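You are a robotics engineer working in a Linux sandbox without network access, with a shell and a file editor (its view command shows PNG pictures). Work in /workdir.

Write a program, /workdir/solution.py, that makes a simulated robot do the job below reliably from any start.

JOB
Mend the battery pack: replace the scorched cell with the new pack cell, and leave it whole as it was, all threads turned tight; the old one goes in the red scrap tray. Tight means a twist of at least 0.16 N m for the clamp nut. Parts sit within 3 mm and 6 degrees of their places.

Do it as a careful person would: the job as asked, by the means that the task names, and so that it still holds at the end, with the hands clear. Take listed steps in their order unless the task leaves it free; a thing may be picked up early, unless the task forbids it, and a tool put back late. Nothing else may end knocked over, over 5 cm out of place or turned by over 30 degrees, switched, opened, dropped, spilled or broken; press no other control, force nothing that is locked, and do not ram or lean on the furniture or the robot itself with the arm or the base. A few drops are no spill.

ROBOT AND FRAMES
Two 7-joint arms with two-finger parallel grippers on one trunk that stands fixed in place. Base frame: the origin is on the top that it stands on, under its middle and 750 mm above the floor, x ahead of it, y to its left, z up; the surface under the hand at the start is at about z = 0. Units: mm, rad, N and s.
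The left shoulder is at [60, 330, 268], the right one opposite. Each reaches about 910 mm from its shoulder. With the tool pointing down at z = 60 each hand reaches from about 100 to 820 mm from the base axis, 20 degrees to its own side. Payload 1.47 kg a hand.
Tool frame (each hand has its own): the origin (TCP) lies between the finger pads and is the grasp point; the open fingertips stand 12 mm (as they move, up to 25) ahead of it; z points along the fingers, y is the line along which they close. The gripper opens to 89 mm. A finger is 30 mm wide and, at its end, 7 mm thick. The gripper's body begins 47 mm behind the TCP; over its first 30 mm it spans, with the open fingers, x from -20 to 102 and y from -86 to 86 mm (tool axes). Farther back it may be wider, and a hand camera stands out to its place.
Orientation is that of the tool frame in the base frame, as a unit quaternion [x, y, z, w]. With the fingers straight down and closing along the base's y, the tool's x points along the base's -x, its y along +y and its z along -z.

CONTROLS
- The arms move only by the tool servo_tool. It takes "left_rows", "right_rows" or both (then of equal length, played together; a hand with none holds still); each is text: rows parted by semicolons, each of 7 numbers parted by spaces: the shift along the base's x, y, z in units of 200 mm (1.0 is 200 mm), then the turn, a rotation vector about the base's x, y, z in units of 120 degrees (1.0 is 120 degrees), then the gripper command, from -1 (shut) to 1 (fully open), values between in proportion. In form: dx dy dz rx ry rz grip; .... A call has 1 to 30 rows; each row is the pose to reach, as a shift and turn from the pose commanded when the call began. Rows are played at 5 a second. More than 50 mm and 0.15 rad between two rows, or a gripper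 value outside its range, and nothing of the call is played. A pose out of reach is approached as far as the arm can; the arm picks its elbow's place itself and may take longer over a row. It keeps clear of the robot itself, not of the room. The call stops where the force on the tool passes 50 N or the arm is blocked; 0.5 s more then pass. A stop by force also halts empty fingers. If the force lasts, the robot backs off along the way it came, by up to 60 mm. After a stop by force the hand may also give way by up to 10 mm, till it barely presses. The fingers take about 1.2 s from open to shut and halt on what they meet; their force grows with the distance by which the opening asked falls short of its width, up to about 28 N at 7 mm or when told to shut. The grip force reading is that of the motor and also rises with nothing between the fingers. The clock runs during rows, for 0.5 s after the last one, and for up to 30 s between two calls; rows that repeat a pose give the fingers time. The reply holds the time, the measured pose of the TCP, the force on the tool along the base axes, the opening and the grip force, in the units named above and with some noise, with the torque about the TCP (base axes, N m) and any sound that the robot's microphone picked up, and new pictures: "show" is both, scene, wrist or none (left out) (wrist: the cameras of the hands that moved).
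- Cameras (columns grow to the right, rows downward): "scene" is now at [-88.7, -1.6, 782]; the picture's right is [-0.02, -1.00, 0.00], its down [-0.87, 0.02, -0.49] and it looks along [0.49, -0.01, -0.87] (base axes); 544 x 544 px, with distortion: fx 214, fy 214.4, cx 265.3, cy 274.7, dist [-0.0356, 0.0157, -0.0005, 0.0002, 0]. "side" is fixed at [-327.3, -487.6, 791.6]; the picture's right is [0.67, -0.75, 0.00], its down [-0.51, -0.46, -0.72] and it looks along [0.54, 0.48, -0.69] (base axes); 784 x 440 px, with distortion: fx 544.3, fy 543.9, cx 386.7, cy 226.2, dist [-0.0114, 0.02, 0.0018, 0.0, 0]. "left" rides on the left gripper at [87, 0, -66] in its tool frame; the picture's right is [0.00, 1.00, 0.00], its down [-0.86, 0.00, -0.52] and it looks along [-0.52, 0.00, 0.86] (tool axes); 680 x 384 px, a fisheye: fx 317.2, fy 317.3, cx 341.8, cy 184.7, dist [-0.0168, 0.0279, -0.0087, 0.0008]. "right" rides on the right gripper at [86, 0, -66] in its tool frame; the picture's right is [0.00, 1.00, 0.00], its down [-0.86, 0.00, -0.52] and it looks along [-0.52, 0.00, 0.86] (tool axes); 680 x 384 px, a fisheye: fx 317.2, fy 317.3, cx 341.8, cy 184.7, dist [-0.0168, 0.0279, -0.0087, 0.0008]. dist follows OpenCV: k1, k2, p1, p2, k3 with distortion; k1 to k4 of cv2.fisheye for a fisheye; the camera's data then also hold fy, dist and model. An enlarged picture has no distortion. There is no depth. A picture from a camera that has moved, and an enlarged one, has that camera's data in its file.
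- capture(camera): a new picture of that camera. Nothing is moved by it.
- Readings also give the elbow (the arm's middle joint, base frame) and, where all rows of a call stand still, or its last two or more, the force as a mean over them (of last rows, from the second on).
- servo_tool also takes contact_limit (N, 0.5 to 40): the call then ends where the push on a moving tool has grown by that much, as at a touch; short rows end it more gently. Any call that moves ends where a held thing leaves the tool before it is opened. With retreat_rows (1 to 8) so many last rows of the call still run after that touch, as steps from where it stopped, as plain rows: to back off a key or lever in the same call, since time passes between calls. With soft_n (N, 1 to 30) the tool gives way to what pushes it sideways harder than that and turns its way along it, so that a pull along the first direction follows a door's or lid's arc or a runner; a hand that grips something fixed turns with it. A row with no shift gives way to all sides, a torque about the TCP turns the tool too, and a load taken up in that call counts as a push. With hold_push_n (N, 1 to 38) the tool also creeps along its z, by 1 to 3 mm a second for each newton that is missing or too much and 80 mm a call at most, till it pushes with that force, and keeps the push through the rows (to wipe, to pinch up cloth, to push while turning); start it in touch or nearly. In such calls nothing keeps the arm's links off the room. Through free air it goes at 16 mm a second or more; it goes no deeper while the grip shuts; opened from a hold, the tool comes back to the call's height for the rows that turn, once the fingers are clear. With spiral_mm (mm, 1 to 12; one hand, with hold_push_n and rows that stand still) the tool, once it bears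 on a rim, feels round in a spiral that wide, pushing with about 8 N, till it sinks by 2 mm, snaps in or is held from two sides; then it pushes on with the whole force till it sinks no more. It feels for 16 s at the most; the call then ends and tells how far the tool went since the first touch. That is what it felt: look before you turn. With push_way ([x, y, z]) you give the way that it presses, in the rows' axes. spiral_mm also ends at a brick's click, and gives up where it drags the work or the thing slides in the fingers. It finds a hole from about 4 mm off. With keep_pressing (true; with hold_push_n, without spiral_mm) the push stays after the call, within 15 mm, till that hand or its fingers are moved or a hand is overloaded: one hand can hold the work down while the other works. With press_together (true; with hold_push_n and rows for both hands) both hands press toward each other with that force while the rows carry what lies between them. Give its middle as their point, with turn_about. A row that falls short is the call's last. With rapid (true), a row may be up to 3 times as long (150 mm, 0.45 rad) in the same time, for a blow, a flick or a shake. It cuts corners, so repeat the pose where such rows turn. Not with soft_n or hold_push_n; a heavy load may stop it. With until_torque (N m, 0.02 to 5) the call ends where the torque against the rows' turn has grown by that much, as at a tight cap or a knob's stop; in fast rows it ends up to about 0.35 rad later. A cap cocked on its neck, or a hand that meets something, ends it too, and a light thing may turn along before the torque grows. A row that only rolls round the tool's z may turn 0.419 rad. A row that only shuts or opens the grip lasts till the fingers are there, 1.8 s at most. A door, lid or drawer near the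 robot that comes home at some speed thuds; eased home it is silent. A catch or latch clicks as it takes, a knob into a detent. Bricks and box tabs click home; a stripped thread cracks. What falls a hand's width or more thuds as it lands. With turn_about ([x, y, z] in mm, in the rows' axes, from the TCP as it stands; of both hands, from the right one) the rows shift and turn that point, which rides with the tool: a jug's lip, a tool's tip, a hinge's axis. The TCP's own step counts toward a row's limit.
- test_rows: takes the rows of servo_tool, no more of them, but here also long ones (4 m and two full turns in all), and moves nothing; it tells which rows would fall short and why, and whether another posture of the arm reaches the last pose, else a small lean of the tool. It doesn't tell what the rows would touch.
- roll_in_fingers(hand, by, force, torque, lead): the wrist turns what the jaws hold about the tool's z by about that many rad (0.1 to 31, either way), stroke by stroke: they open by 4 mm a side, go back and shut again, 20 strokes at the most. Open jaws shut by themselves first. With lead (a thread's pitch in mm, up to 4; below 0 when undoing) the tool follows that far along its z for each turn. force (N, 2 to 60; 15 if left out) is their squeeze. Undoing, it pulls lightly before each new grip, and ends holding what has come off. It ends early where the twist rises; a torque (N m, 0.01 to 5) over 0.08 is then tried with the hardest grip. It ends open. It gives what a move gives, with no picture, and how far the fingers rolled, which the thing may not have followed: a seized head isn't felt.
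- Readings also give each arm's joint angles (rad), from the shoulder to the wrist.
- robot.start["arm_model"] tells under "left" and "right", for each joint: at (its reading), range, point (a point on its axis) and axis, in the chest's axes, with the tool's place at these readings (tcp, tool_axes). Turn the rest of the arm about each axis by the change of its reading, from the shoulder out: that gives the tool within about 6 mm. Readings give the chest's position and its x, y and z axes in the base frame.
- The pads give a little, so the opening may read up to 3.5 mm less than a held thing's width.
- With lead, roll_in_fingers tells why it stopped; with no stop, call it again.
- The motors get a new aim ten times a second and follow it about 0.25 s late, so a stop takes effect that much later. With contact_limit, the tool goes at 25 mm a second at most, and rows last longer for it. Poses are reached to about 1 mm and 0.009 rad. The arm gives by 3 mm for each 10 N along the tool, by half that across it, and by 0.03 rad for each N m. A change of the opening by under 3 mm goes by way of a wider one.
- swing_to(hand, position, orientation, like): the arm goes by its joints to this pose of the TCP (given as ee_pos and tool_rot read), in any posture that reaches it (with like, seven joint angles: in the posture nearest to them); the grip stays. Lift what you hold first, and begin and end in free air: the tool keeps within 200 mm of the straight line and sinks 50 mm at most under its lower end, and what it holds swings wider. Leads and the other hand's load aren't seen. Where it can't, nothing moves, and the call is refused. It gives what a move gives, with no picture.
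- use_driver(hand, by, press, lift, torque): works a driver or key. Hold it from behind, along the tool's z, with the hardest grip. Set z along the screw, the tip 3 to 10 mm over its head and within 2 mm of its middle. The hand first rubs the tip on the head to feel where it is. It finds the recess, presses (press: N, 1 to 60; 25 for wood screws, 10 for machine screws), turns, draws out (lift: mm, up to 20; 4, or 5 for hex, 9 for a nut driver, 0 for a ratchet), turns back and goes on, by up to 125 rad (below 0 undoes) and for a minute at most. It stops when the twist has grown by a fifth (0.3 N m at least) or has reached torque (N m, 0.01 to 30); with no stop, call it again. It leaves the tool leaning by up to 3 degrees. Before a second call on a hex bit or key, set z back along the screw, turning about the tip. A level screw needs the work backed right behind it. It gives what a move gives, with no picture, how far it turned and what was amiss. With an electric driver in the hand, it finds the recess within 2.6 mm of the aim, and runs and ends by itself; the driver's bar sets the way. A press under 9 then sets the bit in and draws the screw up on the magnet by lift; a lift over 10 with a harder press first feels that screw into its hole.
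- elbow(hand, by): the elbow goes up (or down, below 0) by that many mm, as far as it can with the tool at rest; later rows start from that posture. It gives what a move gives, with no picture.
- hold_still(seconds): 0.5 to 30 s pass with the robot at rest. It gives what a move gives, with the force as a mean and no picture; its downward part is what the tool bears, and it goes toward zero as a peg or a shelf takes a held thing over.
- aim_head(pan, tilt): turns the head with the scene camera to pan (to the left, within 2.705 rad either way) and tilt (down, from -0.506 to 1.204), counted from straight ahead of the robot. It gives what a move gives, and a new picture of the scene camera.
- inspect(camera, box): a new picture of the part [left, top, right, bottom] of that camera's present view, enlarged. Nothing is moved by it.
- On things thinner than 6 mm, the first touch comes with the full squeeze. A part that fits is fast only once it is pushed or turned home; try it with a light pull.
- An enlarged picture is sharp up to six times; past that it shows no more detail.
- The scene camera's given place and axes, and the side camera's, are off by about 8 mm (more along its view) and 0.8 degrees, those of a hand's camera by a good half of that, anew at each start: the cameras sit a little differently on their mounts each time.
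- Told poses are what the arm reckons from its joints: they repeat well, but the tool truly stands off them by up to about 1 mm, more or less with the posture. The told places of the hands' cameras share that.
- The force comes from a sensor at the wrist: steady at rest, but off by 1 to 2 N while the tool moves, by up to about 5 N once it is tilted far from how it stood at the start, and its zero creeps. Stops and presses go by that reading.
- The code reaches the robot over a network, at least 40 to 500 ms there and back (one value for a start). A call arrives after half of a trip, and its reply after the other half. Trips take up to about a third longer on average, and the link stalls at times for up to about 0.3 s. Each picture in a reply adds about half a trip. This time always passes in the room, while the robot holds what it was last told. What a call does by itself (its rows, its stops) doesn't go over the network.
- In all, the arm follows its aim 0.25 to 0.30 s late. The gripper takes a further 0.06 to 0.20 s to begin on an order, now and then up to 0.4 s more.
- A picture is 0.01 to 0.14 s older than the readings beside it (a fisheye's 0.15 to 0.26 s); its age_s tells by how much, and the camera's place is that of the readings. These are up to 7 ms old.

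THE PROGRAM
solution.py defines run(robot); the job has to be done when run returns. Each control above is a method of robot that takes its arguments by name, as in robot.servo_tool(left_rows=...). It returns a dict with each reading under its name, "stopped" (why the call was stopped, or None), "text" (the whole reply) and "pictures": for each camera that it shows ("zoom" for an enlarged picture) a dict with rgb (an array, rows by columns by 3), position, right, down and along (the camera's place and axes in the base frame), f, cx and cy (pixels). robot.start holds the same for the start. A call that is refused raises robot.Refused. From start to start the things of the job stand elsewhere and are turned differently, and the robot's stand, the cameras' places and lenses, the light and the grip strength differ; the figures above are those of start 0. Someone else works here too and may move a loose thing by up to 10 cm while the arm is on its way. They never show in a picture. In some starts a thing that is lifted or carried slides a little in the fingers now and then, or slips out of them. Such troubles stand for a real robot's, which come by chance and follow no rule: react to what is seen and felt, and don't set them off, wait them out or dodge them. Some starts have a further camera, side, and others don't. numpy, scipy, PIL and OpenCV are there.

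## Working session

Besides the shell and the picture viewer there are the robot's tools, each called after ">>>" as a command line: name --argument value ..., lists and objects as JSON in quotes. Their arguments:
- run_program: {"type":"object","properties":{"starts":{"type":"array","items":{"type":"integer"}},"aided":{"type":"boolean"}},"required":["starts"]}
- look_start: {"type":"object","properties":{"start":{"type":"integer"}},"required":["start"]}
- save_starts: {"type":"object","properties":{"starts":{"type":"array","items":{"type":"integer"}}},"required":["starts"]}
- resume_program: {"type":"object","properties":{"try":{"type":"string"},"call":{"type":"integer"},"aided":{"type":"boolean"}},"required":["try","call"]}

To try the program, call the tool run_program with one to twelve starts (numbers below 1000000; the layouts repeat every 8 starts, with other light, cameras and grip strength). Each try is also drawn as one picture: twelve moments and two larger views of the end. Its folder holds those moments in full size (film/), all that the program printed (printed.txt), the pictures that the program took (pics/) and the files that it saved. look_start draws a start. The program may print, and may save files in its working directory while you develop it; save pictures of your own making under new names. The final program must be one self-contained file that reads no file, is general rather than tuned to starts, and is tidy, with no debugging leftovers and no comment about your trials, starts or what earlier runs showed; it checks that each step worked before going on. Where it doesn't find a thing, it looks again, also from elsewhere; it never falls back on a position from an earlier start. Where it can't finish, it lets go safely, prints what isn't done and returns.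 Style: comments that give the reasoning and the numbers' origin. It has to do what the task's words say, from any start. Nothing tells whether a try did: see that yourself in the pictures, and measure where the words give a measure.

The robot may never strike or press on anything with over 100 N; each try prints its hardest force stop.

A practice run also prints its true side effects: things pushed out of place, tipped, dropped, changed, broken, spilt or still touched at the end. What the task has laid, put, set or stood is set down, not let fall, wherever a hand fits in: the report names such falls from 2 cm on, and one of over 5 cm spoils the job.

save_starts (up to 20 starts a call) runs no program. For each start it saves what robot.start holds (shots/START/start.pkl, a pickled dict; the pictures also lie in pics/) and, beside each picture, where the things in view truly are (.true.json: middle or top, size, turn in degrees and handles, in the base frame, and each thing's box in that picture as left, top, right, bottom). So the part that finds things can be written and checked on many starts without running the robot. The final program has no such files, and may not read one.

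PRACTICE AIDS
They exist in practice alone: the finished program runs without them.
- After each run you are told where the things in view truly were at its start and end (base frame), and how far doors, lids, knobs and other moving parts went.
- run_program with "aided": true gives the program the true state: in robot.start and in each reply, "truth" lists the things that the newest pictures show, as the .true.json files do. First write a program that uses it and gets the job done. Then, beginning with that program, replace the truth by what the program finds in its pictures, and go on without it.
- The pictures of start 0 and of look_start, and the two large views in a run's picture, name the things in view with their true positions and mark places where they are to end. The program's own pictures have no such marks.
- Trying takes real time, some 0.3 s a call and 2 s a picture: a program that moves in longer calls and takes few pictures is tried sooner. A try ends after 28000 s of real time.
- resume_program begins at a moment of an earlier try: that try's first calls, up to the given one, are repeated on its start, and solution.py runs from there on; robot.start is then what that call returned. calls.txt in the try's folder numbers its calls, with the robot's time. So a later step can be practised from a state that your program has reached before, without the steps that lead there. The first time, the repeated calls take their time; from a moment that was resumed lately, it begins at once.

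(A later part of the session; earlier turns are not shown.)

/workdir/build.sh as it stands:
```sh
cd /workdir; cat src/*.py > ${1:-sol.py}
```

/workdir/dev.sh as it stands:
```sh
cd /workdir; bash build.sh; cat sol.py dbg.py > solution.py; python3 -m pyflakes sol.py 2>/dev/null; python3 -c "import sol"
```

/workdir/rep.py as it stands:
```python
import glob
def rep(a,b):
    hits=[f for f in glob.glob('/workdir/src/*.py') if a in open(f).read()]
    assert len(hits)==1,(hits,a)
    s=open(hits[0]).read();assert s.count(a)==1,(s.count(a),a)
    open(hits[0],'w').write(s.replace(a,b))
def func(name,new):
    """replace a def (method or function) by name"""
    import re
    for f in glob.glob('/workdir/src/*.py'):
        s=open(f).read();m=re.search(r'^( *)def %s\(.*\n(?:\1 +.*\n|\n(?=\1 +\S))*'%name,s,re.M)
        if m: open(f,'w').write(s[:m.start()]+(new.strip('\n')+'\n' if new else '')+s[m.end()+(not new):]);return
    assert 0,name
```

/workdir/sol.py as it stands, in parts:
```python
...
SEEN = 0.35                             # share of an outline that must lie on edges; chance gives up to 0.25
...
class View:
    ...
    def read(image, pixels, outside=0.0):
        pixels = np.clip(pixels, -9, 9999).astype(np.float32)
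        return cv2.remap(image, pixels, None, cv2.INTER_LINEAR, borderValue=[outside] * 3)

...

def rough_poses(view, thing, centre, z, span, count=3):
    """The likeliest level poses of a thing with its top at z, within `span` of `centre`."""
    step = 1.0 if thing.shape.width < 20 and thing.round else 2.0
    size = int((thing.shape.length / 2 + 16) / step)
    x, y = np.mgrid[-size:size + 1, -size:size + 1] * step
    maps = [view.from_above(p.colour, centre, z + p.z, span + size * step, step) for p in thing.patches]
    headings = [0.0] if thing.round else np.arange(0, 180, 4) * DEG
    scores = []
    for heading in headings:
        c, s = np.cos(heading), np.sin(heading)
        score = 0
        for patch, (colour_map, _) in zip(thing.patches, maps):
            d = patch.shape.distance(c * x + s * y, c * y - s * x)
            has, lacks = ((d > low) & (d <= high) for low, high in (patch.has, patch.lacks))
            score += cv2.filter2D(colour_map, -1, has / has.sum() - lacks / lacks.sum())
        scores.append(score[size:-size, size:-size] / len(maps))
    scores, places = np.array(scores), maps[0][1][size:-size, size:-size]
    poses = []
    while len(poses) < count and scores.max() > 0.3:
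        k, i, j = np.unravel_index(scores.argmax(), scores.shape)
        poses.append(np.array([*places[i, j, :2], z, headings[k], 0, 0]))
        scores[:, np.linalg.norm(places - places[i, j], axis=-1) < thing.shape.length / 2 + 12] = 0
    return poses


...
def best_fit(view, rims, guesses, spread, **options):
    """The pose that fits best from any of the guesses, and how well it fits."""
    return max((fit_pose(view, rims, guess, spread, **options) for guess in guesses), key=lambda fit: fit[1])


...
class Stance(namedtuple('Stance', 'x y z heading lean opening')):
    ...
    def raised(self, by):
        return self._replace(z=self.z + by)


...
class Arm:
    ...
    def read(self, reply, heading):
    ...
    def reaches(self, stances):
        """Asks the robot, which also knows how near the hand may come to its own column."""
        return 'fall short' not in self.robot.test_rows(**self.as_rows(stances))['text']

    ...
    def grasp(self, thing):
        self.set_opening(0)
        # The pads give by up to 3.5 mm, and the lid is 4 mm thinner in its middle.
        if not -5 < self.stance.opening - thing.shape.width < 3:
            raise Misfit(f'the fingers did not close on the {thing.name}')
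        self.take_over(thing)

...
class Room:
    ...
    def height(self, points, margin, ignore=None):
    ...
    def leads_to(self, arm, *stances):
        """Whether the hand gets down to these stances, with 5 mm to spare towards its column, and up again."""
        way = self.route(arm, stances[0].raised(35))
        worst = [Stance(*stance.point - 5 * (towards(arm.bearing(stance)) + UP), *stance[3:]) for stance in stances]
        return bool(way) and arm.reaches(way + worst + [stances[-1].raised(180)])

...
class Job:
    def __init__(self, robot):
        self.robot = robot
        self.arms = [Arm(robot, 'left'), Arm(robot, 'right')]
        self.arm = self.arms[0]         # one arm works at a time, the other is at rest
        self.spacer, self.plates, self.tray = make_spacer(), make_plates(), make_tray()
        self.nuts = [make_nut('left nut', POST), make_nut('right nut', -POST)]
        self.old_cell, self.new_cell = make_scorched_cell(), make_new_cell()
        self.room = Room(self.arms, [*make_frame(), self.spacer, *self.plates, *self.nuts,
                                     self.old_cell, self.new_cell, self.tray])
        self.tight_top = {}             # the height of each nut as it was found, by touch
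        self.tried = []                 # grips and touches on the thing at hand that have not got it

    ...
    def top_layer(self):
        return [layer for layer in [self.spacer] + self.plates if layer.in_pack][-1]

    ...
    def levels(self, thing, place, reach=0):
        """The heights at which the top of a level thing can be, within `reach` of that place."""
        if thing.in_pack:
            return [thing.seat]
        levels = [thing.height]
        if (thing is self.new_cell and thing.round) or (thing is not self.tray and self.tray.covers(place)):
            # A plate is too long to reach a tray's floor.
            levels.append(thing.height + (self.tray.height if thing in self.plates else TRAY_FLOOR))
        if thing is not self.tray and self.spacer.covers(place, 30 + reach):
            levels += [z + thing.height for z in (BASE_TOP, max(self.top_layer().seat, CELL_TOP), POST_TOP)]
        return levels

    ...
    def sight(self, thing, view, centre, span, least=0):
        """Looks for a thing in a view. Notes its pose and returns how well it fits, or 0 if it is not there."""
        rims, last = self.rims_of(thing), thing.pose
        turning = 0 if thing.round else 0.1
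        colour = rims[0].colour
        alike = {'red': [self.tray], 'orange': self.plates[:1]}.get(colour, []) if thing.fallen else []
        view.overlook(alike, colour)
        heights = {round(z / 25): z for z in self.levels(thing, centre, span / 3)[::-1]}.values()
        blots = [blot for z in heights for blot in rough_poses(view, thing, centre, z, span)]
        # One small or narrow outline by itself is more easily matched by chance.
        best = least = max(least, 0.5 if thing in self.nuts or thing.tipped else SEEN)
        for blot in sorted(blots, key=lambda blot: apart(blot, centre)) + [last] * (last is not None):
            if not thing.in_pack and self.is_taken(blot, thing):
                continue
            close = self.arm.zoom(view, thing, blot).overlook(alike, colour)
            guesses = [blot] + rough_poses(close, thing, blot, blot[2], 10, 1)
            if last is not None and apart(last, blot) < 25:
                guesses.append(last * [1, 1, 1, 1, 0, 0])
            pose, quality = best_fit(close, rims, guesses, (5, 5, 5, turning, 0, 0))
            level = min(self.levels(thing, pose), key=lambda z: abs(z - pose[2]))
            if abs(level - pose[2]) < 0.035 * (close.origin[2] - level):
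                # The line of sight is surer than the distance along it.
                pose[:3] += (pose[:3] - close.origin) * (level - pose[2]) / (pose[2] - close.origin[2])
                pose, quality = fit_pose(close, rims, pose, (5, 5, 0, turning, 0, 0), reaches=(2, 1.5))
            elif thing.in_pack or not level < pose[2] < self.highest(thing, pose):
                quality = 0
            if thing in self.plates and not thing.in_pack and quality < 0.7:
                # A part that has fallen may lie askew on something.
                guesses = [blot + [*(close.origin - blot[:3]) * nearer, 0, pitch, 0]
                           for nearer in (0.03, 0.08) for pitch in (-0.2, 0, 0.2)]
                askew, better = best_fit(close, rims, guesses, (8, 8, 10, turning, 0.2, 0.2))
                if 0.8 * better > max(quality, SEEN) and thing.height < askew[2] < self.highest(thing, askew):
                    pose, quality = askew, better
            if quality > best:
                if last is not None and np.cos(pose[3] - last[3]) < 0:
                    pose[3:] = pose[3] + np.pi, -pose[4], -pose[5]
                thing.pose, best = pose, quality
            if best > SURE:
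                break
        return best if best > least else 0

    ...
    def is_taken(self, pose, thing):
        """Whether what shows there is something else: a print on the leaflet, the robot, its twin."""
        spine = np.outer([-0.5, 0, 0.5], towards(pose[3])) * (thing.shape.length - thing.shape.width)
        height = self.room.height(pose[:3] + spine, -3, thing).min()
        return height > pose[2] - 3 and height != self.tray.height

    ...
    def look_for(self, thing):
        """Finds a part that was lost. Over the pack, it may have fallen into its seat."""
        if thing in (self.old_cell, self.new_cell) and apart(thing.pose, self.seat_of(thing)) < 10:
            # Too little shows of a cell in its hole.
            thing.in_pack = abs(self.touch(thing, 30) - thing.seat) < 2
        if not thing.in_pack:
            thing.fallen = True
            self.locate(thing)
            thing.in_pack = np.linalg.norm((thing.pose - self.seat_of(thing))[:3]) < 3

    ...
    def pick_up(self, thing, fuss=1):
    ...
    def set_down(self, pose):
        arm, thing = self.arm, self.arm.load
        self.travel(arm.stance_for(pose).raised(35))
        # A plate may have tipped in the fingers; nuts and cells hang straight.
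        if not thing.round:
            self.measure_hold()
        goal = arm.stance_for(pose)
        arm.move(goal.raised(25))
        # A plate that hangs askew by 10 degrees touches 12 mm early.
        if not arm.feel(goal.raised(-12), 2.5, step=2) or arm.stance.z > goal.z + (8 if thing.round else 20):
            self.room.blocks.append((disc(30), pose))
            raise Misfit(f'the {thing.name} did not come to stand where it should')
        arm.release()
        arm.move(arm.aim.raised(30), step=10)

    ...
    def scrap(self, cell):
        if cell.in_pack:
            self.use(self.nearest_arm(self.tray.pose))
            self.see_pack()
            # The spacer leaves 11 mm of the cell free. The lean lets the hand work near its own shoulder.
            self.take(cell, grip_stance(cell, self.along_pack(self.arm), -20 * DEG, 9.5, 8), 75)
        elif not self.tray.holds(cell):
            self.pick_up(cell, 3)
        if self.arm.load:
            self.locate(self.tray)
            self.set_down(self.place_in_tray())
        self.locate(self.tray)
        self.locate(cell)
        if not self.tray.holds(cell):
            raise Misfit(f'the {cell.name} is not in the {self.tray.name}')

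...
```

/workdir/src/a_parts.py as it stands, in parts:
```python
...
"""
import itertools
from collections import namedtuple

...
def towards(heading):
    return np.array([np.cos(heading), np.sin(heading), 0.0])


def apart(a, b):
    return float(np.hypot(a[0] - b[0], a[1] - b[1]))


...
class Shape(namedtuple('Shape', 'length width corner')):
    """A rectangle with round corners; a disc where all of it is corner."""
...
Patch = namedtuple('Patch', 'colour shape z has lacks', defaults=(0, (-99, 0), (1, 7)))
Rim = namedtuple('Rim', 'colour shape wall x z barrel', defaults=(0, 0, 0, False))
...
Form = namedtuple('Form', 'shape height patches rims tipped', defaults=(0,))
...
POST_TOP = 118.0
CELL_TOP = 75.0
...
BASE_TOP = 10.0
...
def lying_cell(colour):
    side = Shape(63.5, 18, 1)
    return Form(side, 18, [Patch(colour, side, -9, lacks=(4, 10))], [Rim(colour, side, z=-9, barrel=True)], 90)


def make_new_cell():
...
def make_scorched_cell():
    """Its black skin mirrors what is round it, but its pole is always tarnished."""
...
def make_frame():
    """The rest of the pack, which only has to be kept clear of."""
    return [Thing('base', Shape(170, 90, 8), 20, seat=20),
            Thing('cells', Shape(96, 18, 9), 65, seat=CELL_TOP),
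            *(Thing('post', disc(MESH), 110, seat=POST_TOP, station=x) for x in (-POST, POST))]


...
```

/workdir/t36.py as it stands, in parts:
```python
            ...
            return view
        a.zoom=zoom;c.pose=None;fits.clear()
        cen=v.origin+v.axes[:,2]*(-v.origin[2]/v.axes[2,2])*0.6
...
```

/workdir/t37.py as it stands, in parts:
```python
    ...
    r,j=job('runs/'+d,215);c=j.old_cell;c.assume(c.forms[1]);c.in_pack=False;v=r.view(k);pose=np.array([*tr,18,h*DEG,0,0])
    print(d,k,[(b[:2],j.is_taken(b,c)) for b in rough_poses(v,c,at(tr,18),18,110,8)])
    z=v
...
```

```bash
cd /workdir && cp -r src src_bak69 && python3 t36.py 2>&1 | cut -c1-170; cat > p1.py <<'E'
from rep import *
rep('''        # The pads give by up to 3.5 mm, and the lid is 4 mm thinner in its middle.
        if not -5 < self.stance.opening - thing.shape.width < 3:''','''        # The pads give by up to 3.5 mm, and the lid is 4 mm thinner in its middle. A long
        # thing may lie a little askew; any more is something else, such as a tray's wall.
        if not -5 < self.stance.opening - thing.shape.width < 1.2 + thing.shape.length / 75:''')
rep("self.pick_up(cell, 3)","self.pick_up(cell, 2)")
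rep("return bool(way) and arm.reaches(way + worst + [stances[-1].raised(180)])","return bool(way) and arm.reaches(way + worst + [stances[-1].raised(by) for by in (45, 90, 135, 180)])")
E
python3 p1.py; grep -h "grasp/" runs/067*/log.txt | head -20; cat dbg.py | head -80
```

```text
71 231 h350 none 0.00  
71 238 h536 FALSE 0.35 [ -44.8  -218.99   65.  ] 
71 244 h422 none 0.00  
71 253 h422 none 0.00  18/0.41 18/0.50 18/0.36
71 263 h422 none 0.00  65/0.12 65/0.12 65/0.08
71 273 h422 none 0.00  
73 232 h401 none 0.00  12/0.69 18/0.77 18/0.50
73 252 h585 OK 0.61 [ 75.6  -45.32  18.  ] 140/0.19 140/0.15 15/0.66 18/0.67 18/0.61
73 264 h210 FALSE 0.58 [ 7.36 23.6  18.  ] 65/0.23 65/0.27 18/0.69 14/0.69 18/0.39
73 275 h210 FALSE 0.55 [16.51 12.91 31.  ] 65/0.23 65/0.25 18/0.73 13/0.73 18/0.33
73 295 h359 OK 0.80 [ 76.19 -45.62  18.  ] 140/0.25 140/0.19 18/0.80 17/0.80 18/0.80
73 308 h209 OK 0.52 [ 74.47 -45.47  18.  ] 65/0.21 65/0.25 18/0.69 14/0.69 18/0.52
73 328 h421 OK 0.59 [ 75.39 -43.82  18.  ] 18/0.66 17/0.61 18/0.59
73 342 h209 none 0.00  65/0.21 65/0.21 18/0.78 13/0.78 18/0.50
75 232 h342 none 0.00  
75 244 h295 OK 0.67 [183.9  -88.84  18.  ] 18/0.72 12/0.72 18/0.67
75 257 h291 none 0.00  
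75 276 h527 none 0.00  
75 293 h166 none 0.00  10/0.55 11/0.61
75 310 h413 FALSE 0.38 [396.61 -57.7   65.  ] 
75 324 h165 none 0.00  10/0.56 10/0.58
77 228 h349 OK 0.80 [162.62 -99.87  18.  ] 18/0.86 15/0.86 18/0.80
77 235 h173 OK 0.78 [163.22 -99.84  18.  ] 65/0.25 65/0.21 19/0.78 18/0.83 18/0.78
77 244 h173 OK 0.78 [163.32 -99.8   18.  ] 65/0.15 65/0.27 18/0.75 18/0.75 18/0.78
92 227 h405 none 0.00  
92 234 h593 none 0.00  
92 240 h181 none 0.00  
92 249 h181 none 0.00  
8 28
130 t312 take_off/take/grasp/set_opening r [129.7 39.8 122.6] f [0.1 0. 0.5] tq 0.01 w 40.0 g 27.6 q [ 0.8 -0.2 0.6 2.5 0.1 0.8 -0.2]  
153 t349 take_off/take/grasp/set_opening r [130.6 39.9 114.7] f [0.2 0.3 0.1] tq 0.02 w 33.9 g 28.4 q [ 0.8 -0.1 0.5 2.5 0.1 0.7 -0.2]  
176 t387 take_off/take/grasp/set_opening r [130.1 40. 106.7] f [0.3 0.2 0.1] tq 0.01 w 26.0 g 27.6 q [ 0.8 -0.1 0.5 2.6 0.1 0.7 -0.2]  
198 t420 take_off/take/grasp/set_opening r [130.6 39.8 100.7] f [-0.1 0.3 0.1] tq 0.0 w 17.9 g 27.8 q [ 0.8 -0.1 0.6 2.6 0.1 0.7 -0.2]  
223 t459 scrap/take/grasp/set_opening r [128.2 27.9 93.9] f [0.1 0.2 0.5] tq 0.01 w 18.5 g 27.9 q [ 0.8 0.2 0.6 2.3 -0.1 1.1 0. ]  
258 t509 install/fetch/pick_up/take/grasp/set_opening l [224.2 339. 81.5] f [ 0.1 -0.1 0.3] tq 0.0 w 18.5 g 27.4 q [ 0.7 -1.3 -1.1 3. -0.8 1.4 -1.9]  
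295 t576 install/fetch/pick_up/take/grasp/set_opening r [ 299. -294.6 26.5] f [-0.2 0.3 0.7] tq 0.0 w 17.9 g 27.4 q [-0.3 -0.3 0.6 3. 0.5 0.4 1.4]  
320 t615 install/fetch/pick_up/take/grasp/set_opening r [ 360. -330.3 26.4] f [-0. 0.5 0.3] tq -0.01 w 26.0 g 28.2 q [ 0.6 -0.1 -0.6 2.9 -0.2 0.4 -1.4]  
345 t653 install/fetch/pick_up/take/grasp/set_opening r [ 433.5 -546. 26.5] f [-0.1 0.1 0.2] tq 0.02 w 33.9 g 27.4 q [-0.5 0.3 -0. 2.4 -0. 0.5 1.1]  
369 t692 install/fetch/pick_up/take/grasp/set_opening r [ 503.9 -534.6 26.3] f [-0.1 0.3 0.3] tq 0.01 w 40.0 g 27.3 q [-0.5 0.4 0. 2.2 -0. 0.6 1.2]  
389 t714 install/fetch/pick_up/take/grasp/set_opening r [ 500.9 -497.7 26.5] f [-0.1 0.3 0.1] tq 0.02 w 40.0 g 27.5 q [-0.4 0.4 0. 2.2 -0. 0.6 1.2]  
414 t753 install/fetch/pick_up/take/grasp/set_opening r [ 310.9 -312.8 26.4] f [-0. 0.6 0.4] tq -0.02 w 40.0 g 28.0 q [-0.2 -0.3 0.3 3. 0.2 0.4 1.5]  
440 t791 screw_on/fetch/pick_up/take/grasp/set_opening r [ 265. -459.3 26.6] f [-0.3 0.5 0.1] tq 0.0 w 25.2 g 28.1 q [ 0.4 -0.6 -1.2 3. -1. 0.6 -1.4]  
499 t922 screw_on/fetch/pick_up/take/grasp/set_opening r [ 288. -414. 26.1] f [-0.1 0.6 0.2] tq -0.01 w 24.9 g 27.7 q [ 0.3 -0.4 -0.9 3. -0.7 0.5 -1.5]  
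133 t335 take_off/take/grasp/set_opening r [125.9 14.5 122.1] f [-0.2 -0.4 0.4] tq 0.01 w 39.9 g 27.2 q [ 0.9 -0.3 0.5 2.6 0.2 0.8 -0.4]  
157 t377 take_off/take/grasp/set_opening r [125.6 14.2 114.4] f [-0.1 -0.2 0.4] tq 0.01 w 33.9 g 27.8 q [ 0.9 -0.2 0.5 2.6 0.2 0.7 -0.4]  
180 t418 take_off/take/grasp/set_opening r [125. 14.6 107.4] f [ 0.4 -0.3 0.7] tq 0.04 w 25.9 g 27.7 q [ 0.9 -0.2 0.5 2.6 0.2 0.7 -0.4]  
201 t452 take_off/take/grasp/set_opening r [125. 14.3 101. ] f [ 0.1 -0.4 0.8] tq 0.0 w 17.8 g 27.6 q [ 0.9 -0.2 0.5 2.6 0.2 0.7 -0.4]  
227 t496 scrap/take/grasp/set_opening r [126.6 2.1 93.9] f [-0.2 -0.7 0.8] tq 0.02 w 18.5 g 27.4 q [ 0.9 0.1 0.5 2.4 -0.1 1.1 -0.2]  
269 t554 install/fetch/pick_up/take/grasp/set_opening l [178.5 321.8 82.9] f [ 0. 1.1 -0.1] tq 0.11 w 18.5 g 28.1 q [ 0.5 -0.4 -0.4 2.9 -0.2 1.3 0.1]  


# ---- development log (not part of the program)
import time as _time, sys as _sys, pickle as _pickle
np.set_printoptions(precision=1,suppress=True,linewidth=220)
_LOG=open('log.txt','w');_N=[0,0.0];_TRUTH={}
def _log(*a): _LOG.write(' '.join(' '.join(str(x).split()) for x in (_N[0],'t%.0f'%_N[1],*a))+'\n');_LOG.flush()
_print=print
def print(*a): _log('##',*a);(a[0]=='Done:' and 'tighten' not in a[1]) or _print(_N[0],*[x if 'Traceback' in x or 'File' in x else x[:110] for x in a])
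def _p(p): return np.r_[p[:3],np.array(p[3:5])/DEG]
class _Robot:
    def __init__(s,r): s.r=r;s.start=r.start;s.Refused=r.Refused
    def __getattr__(s,k):
        def f(**kw):
            r=getattr(s.r,k)(**kw);_N[0]+=1;_N[1]=r.get('time',_N[1])
            if r.get('truth'): _TRUTH['t']=r['truth']
            side=kw.get('hand') or ('left' if 'left_rows' in kw else 'right' if 'right_rows' in kw else None)
            st=[];fr=_sys._getframe(1)
            while fr and fr.f_code.co_name not in('persist','run'): st.append(fr.f_code.co_name);fr=fr.f_back
            st='/'.join(x for x in st[::-1] if x not in('play','move'))
            if side and k!='test_rows': _log(st,side[0],np.array(r[side+'_ee_pos']),'f',np.array(r.get(side+'_mean force') or r[side+'_force']),'tq',r[side+'_torque'][2],'w',r[side+'_gripper_width'],'g',r[side+'_grasp_force'],'q',np.array(r[side+'_joint angles']),(r['stopped'] or '')[:110],[l for l in r['text'].split('\n') if not l.startswith(('left','right','chest','head','time','stopped'))] or '')
            else: _log(st,k+(' '+r['text'][:110] if k=='test_rows' else ''))
            return r
        return f
_NAMES={'lid':'pack lid','bus bar':'copper bus bar','left nut':'clamp nut','right nut':'clamp nut','new cell':'pack cell','spacer':'cell spacer','red tray':'red scrap tray'}
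def _err(thing,pose):
    ts=[t for t in _TRUTH.get('t',[]) if t['name']==_NAMES.get(thing.name,thing.name)]
    if not ts: return ''
    c=lambda t:np.array([*t.get('centre',t.get('top'))[:2],t.get('foot_top_z',[0,26])[1]])
    t=min(ts,key=lambda t:np.linalg.norm(c(t)-pose[:3]));return 'ERR %s %.1f tilt %s'%(pose[:3]-c(t),0 if thing.round else wrap(pose[3]-t['yaw']*DEG,np.pi)/DEG,t.get('tilt'))
_Q=[]
def _wrap(owner,name,after):
    old=owner[name] if isinstance(owner,dict) else getattr(owner,name)
    def new(*a,**k):
        r=old(*a,**k);after(r,*a);return r
    owner.__setitem__(name,new) if isinstance(owner,dict) else setattr(owner,name,new)
def _qs():
    s=' '.join('%.2f'%q for q in (_Q if len(_Q)<9 else _Q[:1]+[max(_Q[1:])]+_Q[-3:]));_Q.clear();return s
_wrap(globals(),'fit_pose',lambda r,*a:_Q.append(r[1]))
_wrap(globals(),'mounting',lambda r,*a:_log('  MOUNT',_p(r[0]),r[1][:3]/DEG,r[1][3:],'q %.2f'%r[2],_qs(),'FIX',r[1].round(5).tolist()))
_wrap(Job,'sight',lambda r,s,t,*a:_log('  SIGHT',t.name,r and _p(t.pose),_qs(),r and _err(t,t.pose)))
_wrap(Job,'measure_hold',lambda r,s:_log('  HOLD',s.arm.load.name,s.arm.hold.offset,np.array(s.arm.hold[1:])/DEG,_qs(),_err(s.arm.load,s.arm.load_pose())))
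_mh=Job.measure_hold
def _mh2(s):
    a=s.arm;p=a.load_pose();t=a.load;r=_mh(s);_log('  PRIOR',t.name,_err(t,p));return r
Job.measure_hold=_mh2
_wrap(Job,'touch',lambda r,s,t,*a:_log('  TOUCH',t.name,'%.1f'%r))
_wrap(Job,'calibrate',lambda r,s:_log('  LEAFLET',s.room.drawing+[70.5,100]))
_wrap(Room,'route',lambda r,*a:r and apart(r[0],r[-1])>40 and _log('  ROUTE',*[_p(x).round() for x in r[:3]]))
_run=run
def run(robot):
    try: _run(_Robot(robot))
    except Exception:
        import traceback;print(traceback.format_exc()[-1500:])
```

```bash
cd /workdir && cat > p2.py <<'E'
from rep import *
rep('''def rough_poses(view, thing, centre, z, span, count=3):
    """The likeliest level poses of a thing with its top at z, within `span` of `centre`."""''','''def rough_poses(view, thing, centre, z, span, count=3, possible=lambda pose: True):
    """The likeliest level poses of a thing with its top at z, within `span` of `centre`."""''')
rep('''    poses = []
    while len(poses) < count and scores.max() > 0.3:
        k, i, j = np.unravel_index(scores.argmax(), scores.shape)
        poses.append(np.array([*places[i, j, :2], z, headings[k], 0, 0]))
''','''    poses = []
    # The side of a thing that has fallen over is glossy or in shade, and stands out less.
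    while len(poses) < count and scores.max() > (0.15 if thing.tipped else 0.3):
        k, i, j = np.unravel_index(scores.argmax(), scores.shape)
        poses += filter(possible, [np.array([*places[i, j, :2], z, headings[k], 0, 0])])
''')
rep('''        blots = [blot for z in heights for blot in rough_poses(view, thing, centre, z, span)]
        # One small or narrow outline by itself is more easily matched by chance.
        best = least = max(least, 0.5 if thing in self.nuts or thing.tipped else SEEN)
        for blot in sorted(blots, key=lambda blot: apart(blot, centre)) + [last] * (last is not None):
            if not thing.in_pack and self.is_taken(blot, thing):
                continue
''','''        possible = functools.partial(self.has_room, thing)
        blots = [blot for z in heights for blot in rough_poses(view, thing, centre, z, span, 3, possible)]
        blots = sorted(blots, key=lambda blot: apart(blot, centre)) + [last] * (last is not None and possible(last))
        # One small or narrow outline by itself is more easily matched by chance.
        best = least = max(least, 0.5 if thing in self.nuts or thing.tipped else SEEN + 0.1 * (thing.round and thing.fallen))
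        for blot in blots:
''')
rep('''            if quality > best:
                if last is not''','''            if quality > best and possible(pose):
                if last is not''')
func('is_taken','''
    def has_room(self, thing, pose):
        """If not, what shows there is something else: a print on the leaflet, the robot, the thing's twin."""
        spine = np.outer([-0.5, 0, 0.5], towards(pose[3])) * (thing.shape.length - thing.shape.width)
        heights = self.room.height(pose[:3] + spine, -3, thing)
        return bool(thing.in_pack or heights.min() == self.tray.height
                    or heights.min() < pose[2] - 3 and heights[1] < pose[2] + 30)
''')
rep("import itertools\n","import functools\nimport itertools\n")
E
python3 p2.py; bash build.sh; python3 t36.py 2>&1 | cut -c1-170
```

```text
71 231 h350 none 0.00  
71 238 h536 none 0.00  18/0.44 14/0.44 18/0.44
71 244 h422 none 0.00  
71 253 h422 none 0.00  18/0.41 18/0.50 18/0.36
71 263 h422 none 0.00  65/0.12 65/0.08 18/0.30 18/0.28 18/0.33
71 273 h422 none 0.00  
73 232 h401 none 0.00  12/0.69 18/0.77 18/0.50
73 252 h585 OK 0.61 [ 75.6  -45.32  18.  ] 140/0.19 140/0.15 15/0.66 18/0.67 18/0.61
73 264 h210 FALSE 0.52 [ -15.81 -129.12   18.  ] 65/0.23 65/0.27 18/0.69 14/0.69 18/0.39
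73 275 h210 none 0.00  65/0.23 65/0.25 18/0.73 13/0.73 18/0.33
73 295 h359 OK 0.80 [ 76.19 -45.62  18.  ] 140/0.25 140/0.19 18/0.80 17/0.80 18/0.80
73 308 h209 OK 0.52 [ 74.47 -45.47  18.  ] 65/0.21 65/0.25 18/0.69 14/0.69 18/0.52
73 328 h421 OK 0.59 [ 75.39 -43.82  18.  ] 18/0.66 17/0.61 18/0.59
73 342 h209 none 0.00  65/0.21 65/0.21 18/0.78 13/0.78 18/0.50
75 232 h342 OK 0.66 [183.98 -89.61  18.  ] 18/0.81 14/0.81 18/0.66
75 244 h295 OK 0.67 [183.9  -88.84  18.  ] 18/0.72 12/0.72 18/0.67
75 257 h291 OK 0.69 [184.55 -89.34  18.  ] 18/0.61 14/0.61 18/0.69
75 276 h527 OK 0.62 [184.93 -89.76  18.  ] 13/0.81 18/0.83 18/0.62
75 293 h166 none 0.00  10/0.55 11/0.61
75 310 h413 OK 0.78 [183.92 -89.58  18.  ] 18/0.77 15/0.77 18/0.78
75 324 h165 none 0.00  10/0.56 10/0.58
77 228 h349 OK 0.80 [162.62 -99.87  18.  ] 140/0.23 140/0.23 18/0.86 15/0.86 18/0.80
77 235 h173 OK 0.78 [163.22 -99.84  18.  ] 65/0.25 65/0.21 19/0.78 18/0.83 18/0.78
77 244 h173 OK 0.78 [163.32 -99.8   18.  ] 65/0.15 65/0.27 18/0.75 18/0.75 18/0.78
92 227 h405 none 0.00  18/0.50 11/0.50 18/0.38
92 234 h593 OK 0.78 [ 175.34 -103.35   18.  ] 14/0.77 18/0.83 18/0.78
92 240 h181 OK 0.77 [ 174.57 -104.14   18.  ] 17/0.41 18/0.70 18/0.77
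92 249 h181 OK 0.52 [ 175.77 -104.16   18.  ] 18/0.52 18/0.52
15 28
```

```bash
cd /workdir && cat > p3.py <<'E'
from rep import *
rep('''    side = Shape(63.5, 18, 1)
    return Form(side, 18, [Patch(colour, side, -9, lacks=(4, 10))], [Rim(colour, side, z=-9, barrel=True)], 90)''','''    """Its flanks mirror the table, so it looks a little slimmer than it is."""
    side = Shape(63, 17.2, 1)
    patch, rim = Patch(colour, side, -9, lacks=(4, 10)), Rim(colour, side, z=-9, barrel=True)
    return Form(side._replace(width=18), 18, [patch], [rim], 90)''')
rep("if abs(level - pose[2]) < 0.035 * (close.origin[2] - level):","if abs(level - pose[2]) < (0.06 if thing.tipped else 0.035) * (close.origin[2] - level):")
rep('''            levels += [z + thing.height for z in (BASE_TOP, max(self.top_layer().seat, CELL_TOP), POST_TOP)]
''','''            tops = [] if thing in self.cells else [max(self.top_layer().seat, CELL_TOP), POST_TOP]
            levels += [z + thing.height for z in [BASE_TOP] + tops]
''')
rep("        self.old_cell, self.new_cell = make_scorched_cell(), make_new_cell()","        self.cells = self.old_cell, self.new_cell = make_scorched_cell(), make_new_cell()")
rep('''[*make_frame(), self.spacer, *self.plates, *self.nuts,
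                                     self.old_cell, self.new_cell, self.tray])''','''[*make_frame(), self.spacer, *self.plates, *self.nuts, *self.cells, self.tray])''')
rep("if thing in (self.old_cell, self.new_cell) and","if thing in self.cells and")
E
python3 p3.py; bash build.sh; python3 t36.py 2>&1 | cut -c1-170
```

```text
71 231 h350 none 0.00  
71 238 h536 OK 0.89 [ 149.85 -325.17   18.  ] 18/0.90 18/0.90 18/0.89
71 244 h422 none 0.00  
71 253 h422 none 0.00  18/0.40 18/0.44 18/0.40
71 263 h422 OK 0.65 [ 149.53 -325.85   18.  ] 65/0.12 65/0.08 18/0.69 16/0.32 18/0.65
71 273 h422 none 0.00  
73 232 h401 OK 0.55 [ 75.59 -46.03  18.  ] 18/0.73 14/0.73 18/0.55
73 252 h585 OK 0.71 [ 75.76 -45.28  18.  ] 19/0.69 18/0.73 18/0.71
73 264 h210 OK 0.53 [ 74.85 -45.69  18.  ] 65/0.23 65/0.27 18/0.69 14/0.69 18/0.53
73 275 h210 OK 0.56 [ 75.01 -45.43  18.  ] 65/0.23 65/0.25 18/0.71 14/0.71 18/0.56
73 295 h359 OK 0.61 [ 76.25 -45.44  18.  ] 18/0.69 21/0.68 18/0.61
73 308 h209 none 0.00  65/0.21 65/0.25 18/0.71 14/0.71 18/0.48
73 328 h421 OK 0.65 [ 75.37 -43.49  18.  ] 18/0.63 20/0.63 18/0.65
73 342 h209 OK 0.61 [ 74.81 -45.61  18.  ] 65/0.21 65/0.21 18/0.63 15/0.63 18/0.61
75 232 h342 OK 0.85 [183.95 -89.43  18.  ] 19/0.37 18/0.87 18/0.85
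75 244 h295 OK 0.63 [183.74 -89.06  18.  ] 18/0.69 14/0.68 18/0.63
75 257 h291 OK 0.61 [184.66 -89.62  18.  ] 18/0.73 15/0.60 18/0.61
75 276 h527 OK 0.79 [184.83 -89.64  18.  ] 18/0.81 18/0.82 18/0.79
75 293 h166 OK 0.69 [183.03 -89.42  18.  ] 18/0.63 12/0.63 18/0.69
75 310 h413 OK 0.71 [183.77 -89.65  18.  ] 18/0.76 20/0.76 18/0.71
75 324 h165 OK 0.69 [183.13 -89.24  18.  ] 12/0.55 18/0.60 18/0.69
77 228 h349 OK 0.73 [ 162.38 -100.05   18.  ] 18/0.73 17/0.73 18/0.73
77 235 h173 OK 0.58 [163.33 -99.8   18.  ] 65/0.25 65/0.21 18/0.87 20/0.87 18/0.58
77 244 h173 OK 0.60 [163.45 -99.96  18.  ] 65/0.15 65/0.27 18/0.60 14/0.60 18/0.60
92 227 h405 none 0.00  18/0.65 12/0.65 18/0.47
92 234 h593 OK 0.87 [ 175.23 -103.3    18.  ] 18/0.92 20/0.92 18/0.87
92 240 h181 OK 0.65 [ 174.8  -104.13   18.  ] 18/0.61 19/0.61 18/0.65
92 249 h181 none 0.00  18/0.32
21 28
```

```bash
cd /workdir && cp sol.py sol_keep.py && python3 - <<'E'
s=open('sol.py').read()
a="pose, quality = best_fit(close, rims, guesses, (5, 5, 5, turning, 0, 0))"
s=s.replace(a,"pose, quality = best_fit(close, rims, guesses, (5, 5, 5, turning, 0, 0), **({'reaches':(4,2.5,1.5,1.5)} if thing.tipped else {}))")
open('sol.py','w').write(s)
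E
python3 t36.py 2>&1 | cut -c1-130 | grep -v " OK "; cp sol_keep.py sol.py; python3 - <<'E'
s=open('sol.py').read()
a="pose, quality = best_fit(close, rims, guesses, (5, 5, 5, turning, 0, 0))"
s=s.replace(a,"pose, quality = best_fit(close, rims, guesses, (5, 5, 2 if thing.tipped else 5, turning, 0, 0))")
open('sol.py','w').write(s)
E
python3 t36.py 2>&1 | cut -c1-130 | grep -v " OK "; cp sol_keep.py sol.py
```

```text
71 231 h350 none 0.00  
71 244 h422 none 0.00  
71 253 h422 none 0.00  19/0.24 18/0.45 18/0.40
71 263 h422 none 0.00  65/0.12 65/0.08 18/0.45 18/0.31 18/0.39
71 273 h422 none 0.00  
73 308 h209 none 0.00  65/0.21 65/0.25 18/0.66 15/0.66 18/0.50
73 342 h209 none 0.00  65/0.21 65/0.21 18/0.65 15/0.65 18/0.50
92 227 h405 none 0.00  18/0.63 11/0.63 18/0.45
92 240 h181 none 0.00  18/0.32 18/0.32 18/0.42
92 249 h181 none 0.00  18/0.35 18/0.34
18 28
71 231 h350 none 0.00  
71 244 h422 none 0.00  
71 253 h422 none 0.00  19/0.34 18/0.50 18/0.45
71 273 h422 none 0.00  
73 275 h210 none 0.00  65/0.23 65/0.25 18/0.56 16/0.56 18/0.50
92 227 h405 none 0.00  18/0.53 17/0.53 18/0.40
92 240 h181 none 0.00  18/0.39 18/0.39 18/0.37
21 28
```

```bash
cd /workdir && sed -e 's/c.pose=None;fits.clear()/c.pose=np.array([*tr,18,{"71":13,"73":16,"75":59,"77":90,"92":7}[d[-2:]]*DEG,0,0]);fits.clear()/' t36.py > t38.py && python3 t38.py | cut -c1-130 | grep -v " OK "; awk 'length>120' sol.py
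```

```text
73 308 h209 none 0.00  18/0.48 18/0.71 14/0.71 14/0.71 18/0.48
92 227 h405 none 0.00  18/0.47 12/0.56 18/0.65 12/0.56 18/0.47
26 28
        best = least = max(least, 0.5 if thing in self.nuts or thing.tipped else SEEN + 0.1 * (thing.round and thing.fallen))
```

```bash
cd /workdir && grep -h "SIGHT scorched cell" runs/067*/log.txt runs/053*/log.txt | grep " 69\. " | cut -c1-120 | head -20;  grep -h "SIGHT new cell \[" runs/067*/log.txt | cut -c1-120 | head -24
```

```text
26 t35 SIGHT new cell [223.7 338.7 69. 0. 0. ] 0.67 0.67 0.67 
249 t498 SIGHT new cell [224.4 339.3 69. 0. 0. ] 0.83 0.83 0.81 0.81 
253 t501 SIGHT new cell [224.4 339.1 69. 0. 0. ] 0.79 0.79 0.75 0.81 
26 t39 SIGHT new cell [168.8 322.6 69. 0. 0. ] 0.83 0.81 0.83 
252 t540 SIGHT new cell [169.1 323.5 69. 0. 0. ] 0.73 0.73 0.69 0.71 
264 t545 SIGHT new cell [169.7 323.7 69. 0. 0. ] 0.65 0.60 0.54 0.67 
26 t38 SIGHT new cell [221.3 313. 69. 0. 0. ] 0.75 0.75 0.79 
249 t526 SIGHT new cell [221.7 313. 69. 0. 0. ] 0.85 0.85 0.85 0.85 
253 t530 SIGHT new cell [221.8 312.6 69. 0. 0. ] 0.83 0.83 0.83 0.83 
26 t36 SIGHT new cell [171. 326.4 69. 0. 0. ] 0.83 0.79 0.83 
250 t508 SIGHT new cell [170.1 325.9 65. 0. 0. ] 0.75 0.75 0.75 0.71 
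262 t513 SIGHT new cell [171.6 325.5 69. 0. 0. ] 0.65 0.65 0.52 0.50 0.60 0.67 0.60 0.48 
26 t35 SIGHT new cell [198.6 303. 65. 0. 0. ] 0.71 0.71 0.75 
251 t492 SIGHT new cell [198.3 304.3 65. 0. 0. ] 0.75 0.75 0.75 0.67 
255 t495 SIGHT new cell [200.2 304.3 69. 0. 0. ] 0.65 0.65 0.65 0.65 
26 t44 SIGHT new cell [200. 337. 69. 0. 0.] 0.77 0.75 0.77 
252 t592 SIGHT new cell [200.7 336.7 69. 0. 0. ] 0.71 0.71 0.73 0.71 
256 t597 SIGHT new cell [200.5 337.1 69. 0. 0. ] 0.71 0.69 0.67 0.60 
26 t37 SIGHT new cell [218.4 300.6 69. 0. 0. ] 0.77 0.83 0.77 
26 t46 SIGHT new cell [223.1 305.3 65. 0. 0. ] 0.75 0.73 0.71 
246 t598 SIGHT new cell [225.3 306.6 69. 0. 0. ] 0.85 0.85 0.85 0.85 
250 t604 SIGHT new cell [226.2 306.6 69. 0. 0. ] 0.79 0.79 0.79 0.79 
```

```bash
cd /workdir && grep -h "SIGHT scorched cell" runs/067*/log.txt runs/053*/log.txt | grep "\[" | cut -c1-120 | head -24
```

```text
242 t485 SIGHT scorched cell [ 196.7 -300.6 65. 0. 0. ] 0.94 0.94 0.90 0.92 
245 t526 SIGHT scorched cell [ 220. -371.2 65. 0. 0. ] 1.00 1.00 1.00 1.00 
242 t513 SIGHT scorched cell [ 198.1 -356.5 65. 0. 0. ] 1.00 1.00 1.00 1.00 
243 t495 SIGHT scorched cell [ 185.8 -346.2 65. 0. 0. ] 1.00 1.00 1.00 1.00 
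244 t479 SIGHT scorched cell [ 206.6 -329.9 65. 0. 0. ] 1.00 1.00 0.98 1.00 
245 t576 SIGHT scorched cell [ 201.1 -347.9 65. 0. 0. ] 1.00 1.00 0.98 1.00 
238 t485 SIGHT scorched cell [ 175.3 -103.4 18. 7.5 0. ] 0.81 0.80 0.77 
247 t491 SIGHT scorched cell [ 174.7 -104.1 18. 7.4 0. ] 0.30 0.83 0.25 0.73 0.83 
257 t494 SIGHT scorched cell [ 174.4 -104.2 18. 7.4 0. ] 0.25 0.77 0.36 0.67 0.77 
325 t566 SIGHT scorched cell [ 336.5 -474.7 18. 89.8 0. ] 0.78 0.75 0.77 0.75 
393 t630 SIGHT scorched cell [ 336. -474.6 18. 90.2 -0. ] 0.78 0.78 0.80 0.81 
461 t694 SIGHT scorched cell [ 336.1 -474.8 18. 89.6 0. ] 0.80 0.77 0.77 0.75 
528 t756 SIGHT scorched cell [ 336.3 -473.8 18. 90.4 0. ] 0.81 0.81 0.80 0.78 
597 t826 SIGHT scorched cell [ 336.5 -475. 18. 90. 0. ] 0.75 0.75 0.73 0.75 
239 t583 SIGHT scorched cell [ 222.5 -331.1 65. 0. 0. ] 1.00 1.00 0.96 1.00 
245 t581 SIGHT scorched cell [ 197.2 -301.7 65. 0. 0. ] 0.96 0.98 0.94 0.96 
242 t507 SIGHT scorched cell [ 220.8 -370.8 65. 0. 0. ] 1.00 1.00 0.98 1.00 
263 t651 SIGHT scorched cell [ 199.6 -354.9 65. 0. 0. ] 1.00 1.00 1.00 1.00 
250 t494 SIGHT scorched cell [ 185.5 -345.6 65. 0. 0. ] 1.00 1.00 1.00 1.00 
239 t507 SIGHT scorched cell [ 209.6 -329.1 65. 0. 0. ] 1.00 1.00 0.98 1.00 
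243 t551 SIGHT scorched cell [ 203.3 -347.1 65. 0. 0. ] 1.00 1.00 1.00 1.00 
265 t587 SIGHT scorched cell [ 221.3 -331. 65. 0. 0. ] 1.00 0.98 0.96 1.00 
```

```bash
cd /workdir && cat > p4.py <<'E'
from rep import *
rep('''        best = least = max(least, 0.5 if thing in self.nuts or thing.tipped else SEEN + 0.1 * (thing.round and thing.fallen))
''','''        slight = thing in self.nuts or thing.tipped or (thing.round and thing.fallen)
        best = least = max(least, 0.5 if slight else SEEN)
''')
rep('''        # A plate may have tipped in the fingers; nuts and cells hang straight.
        if not thing.round:''','''        # A plate may have tipped in the fingers; nuts and cells hang straight.
        if thing in self.plates:''')
E
python3 p4.py; bash dev.sh; awk 'length>120' sol.py; python3 t38.py | tail -1
```

```text
26 28
```

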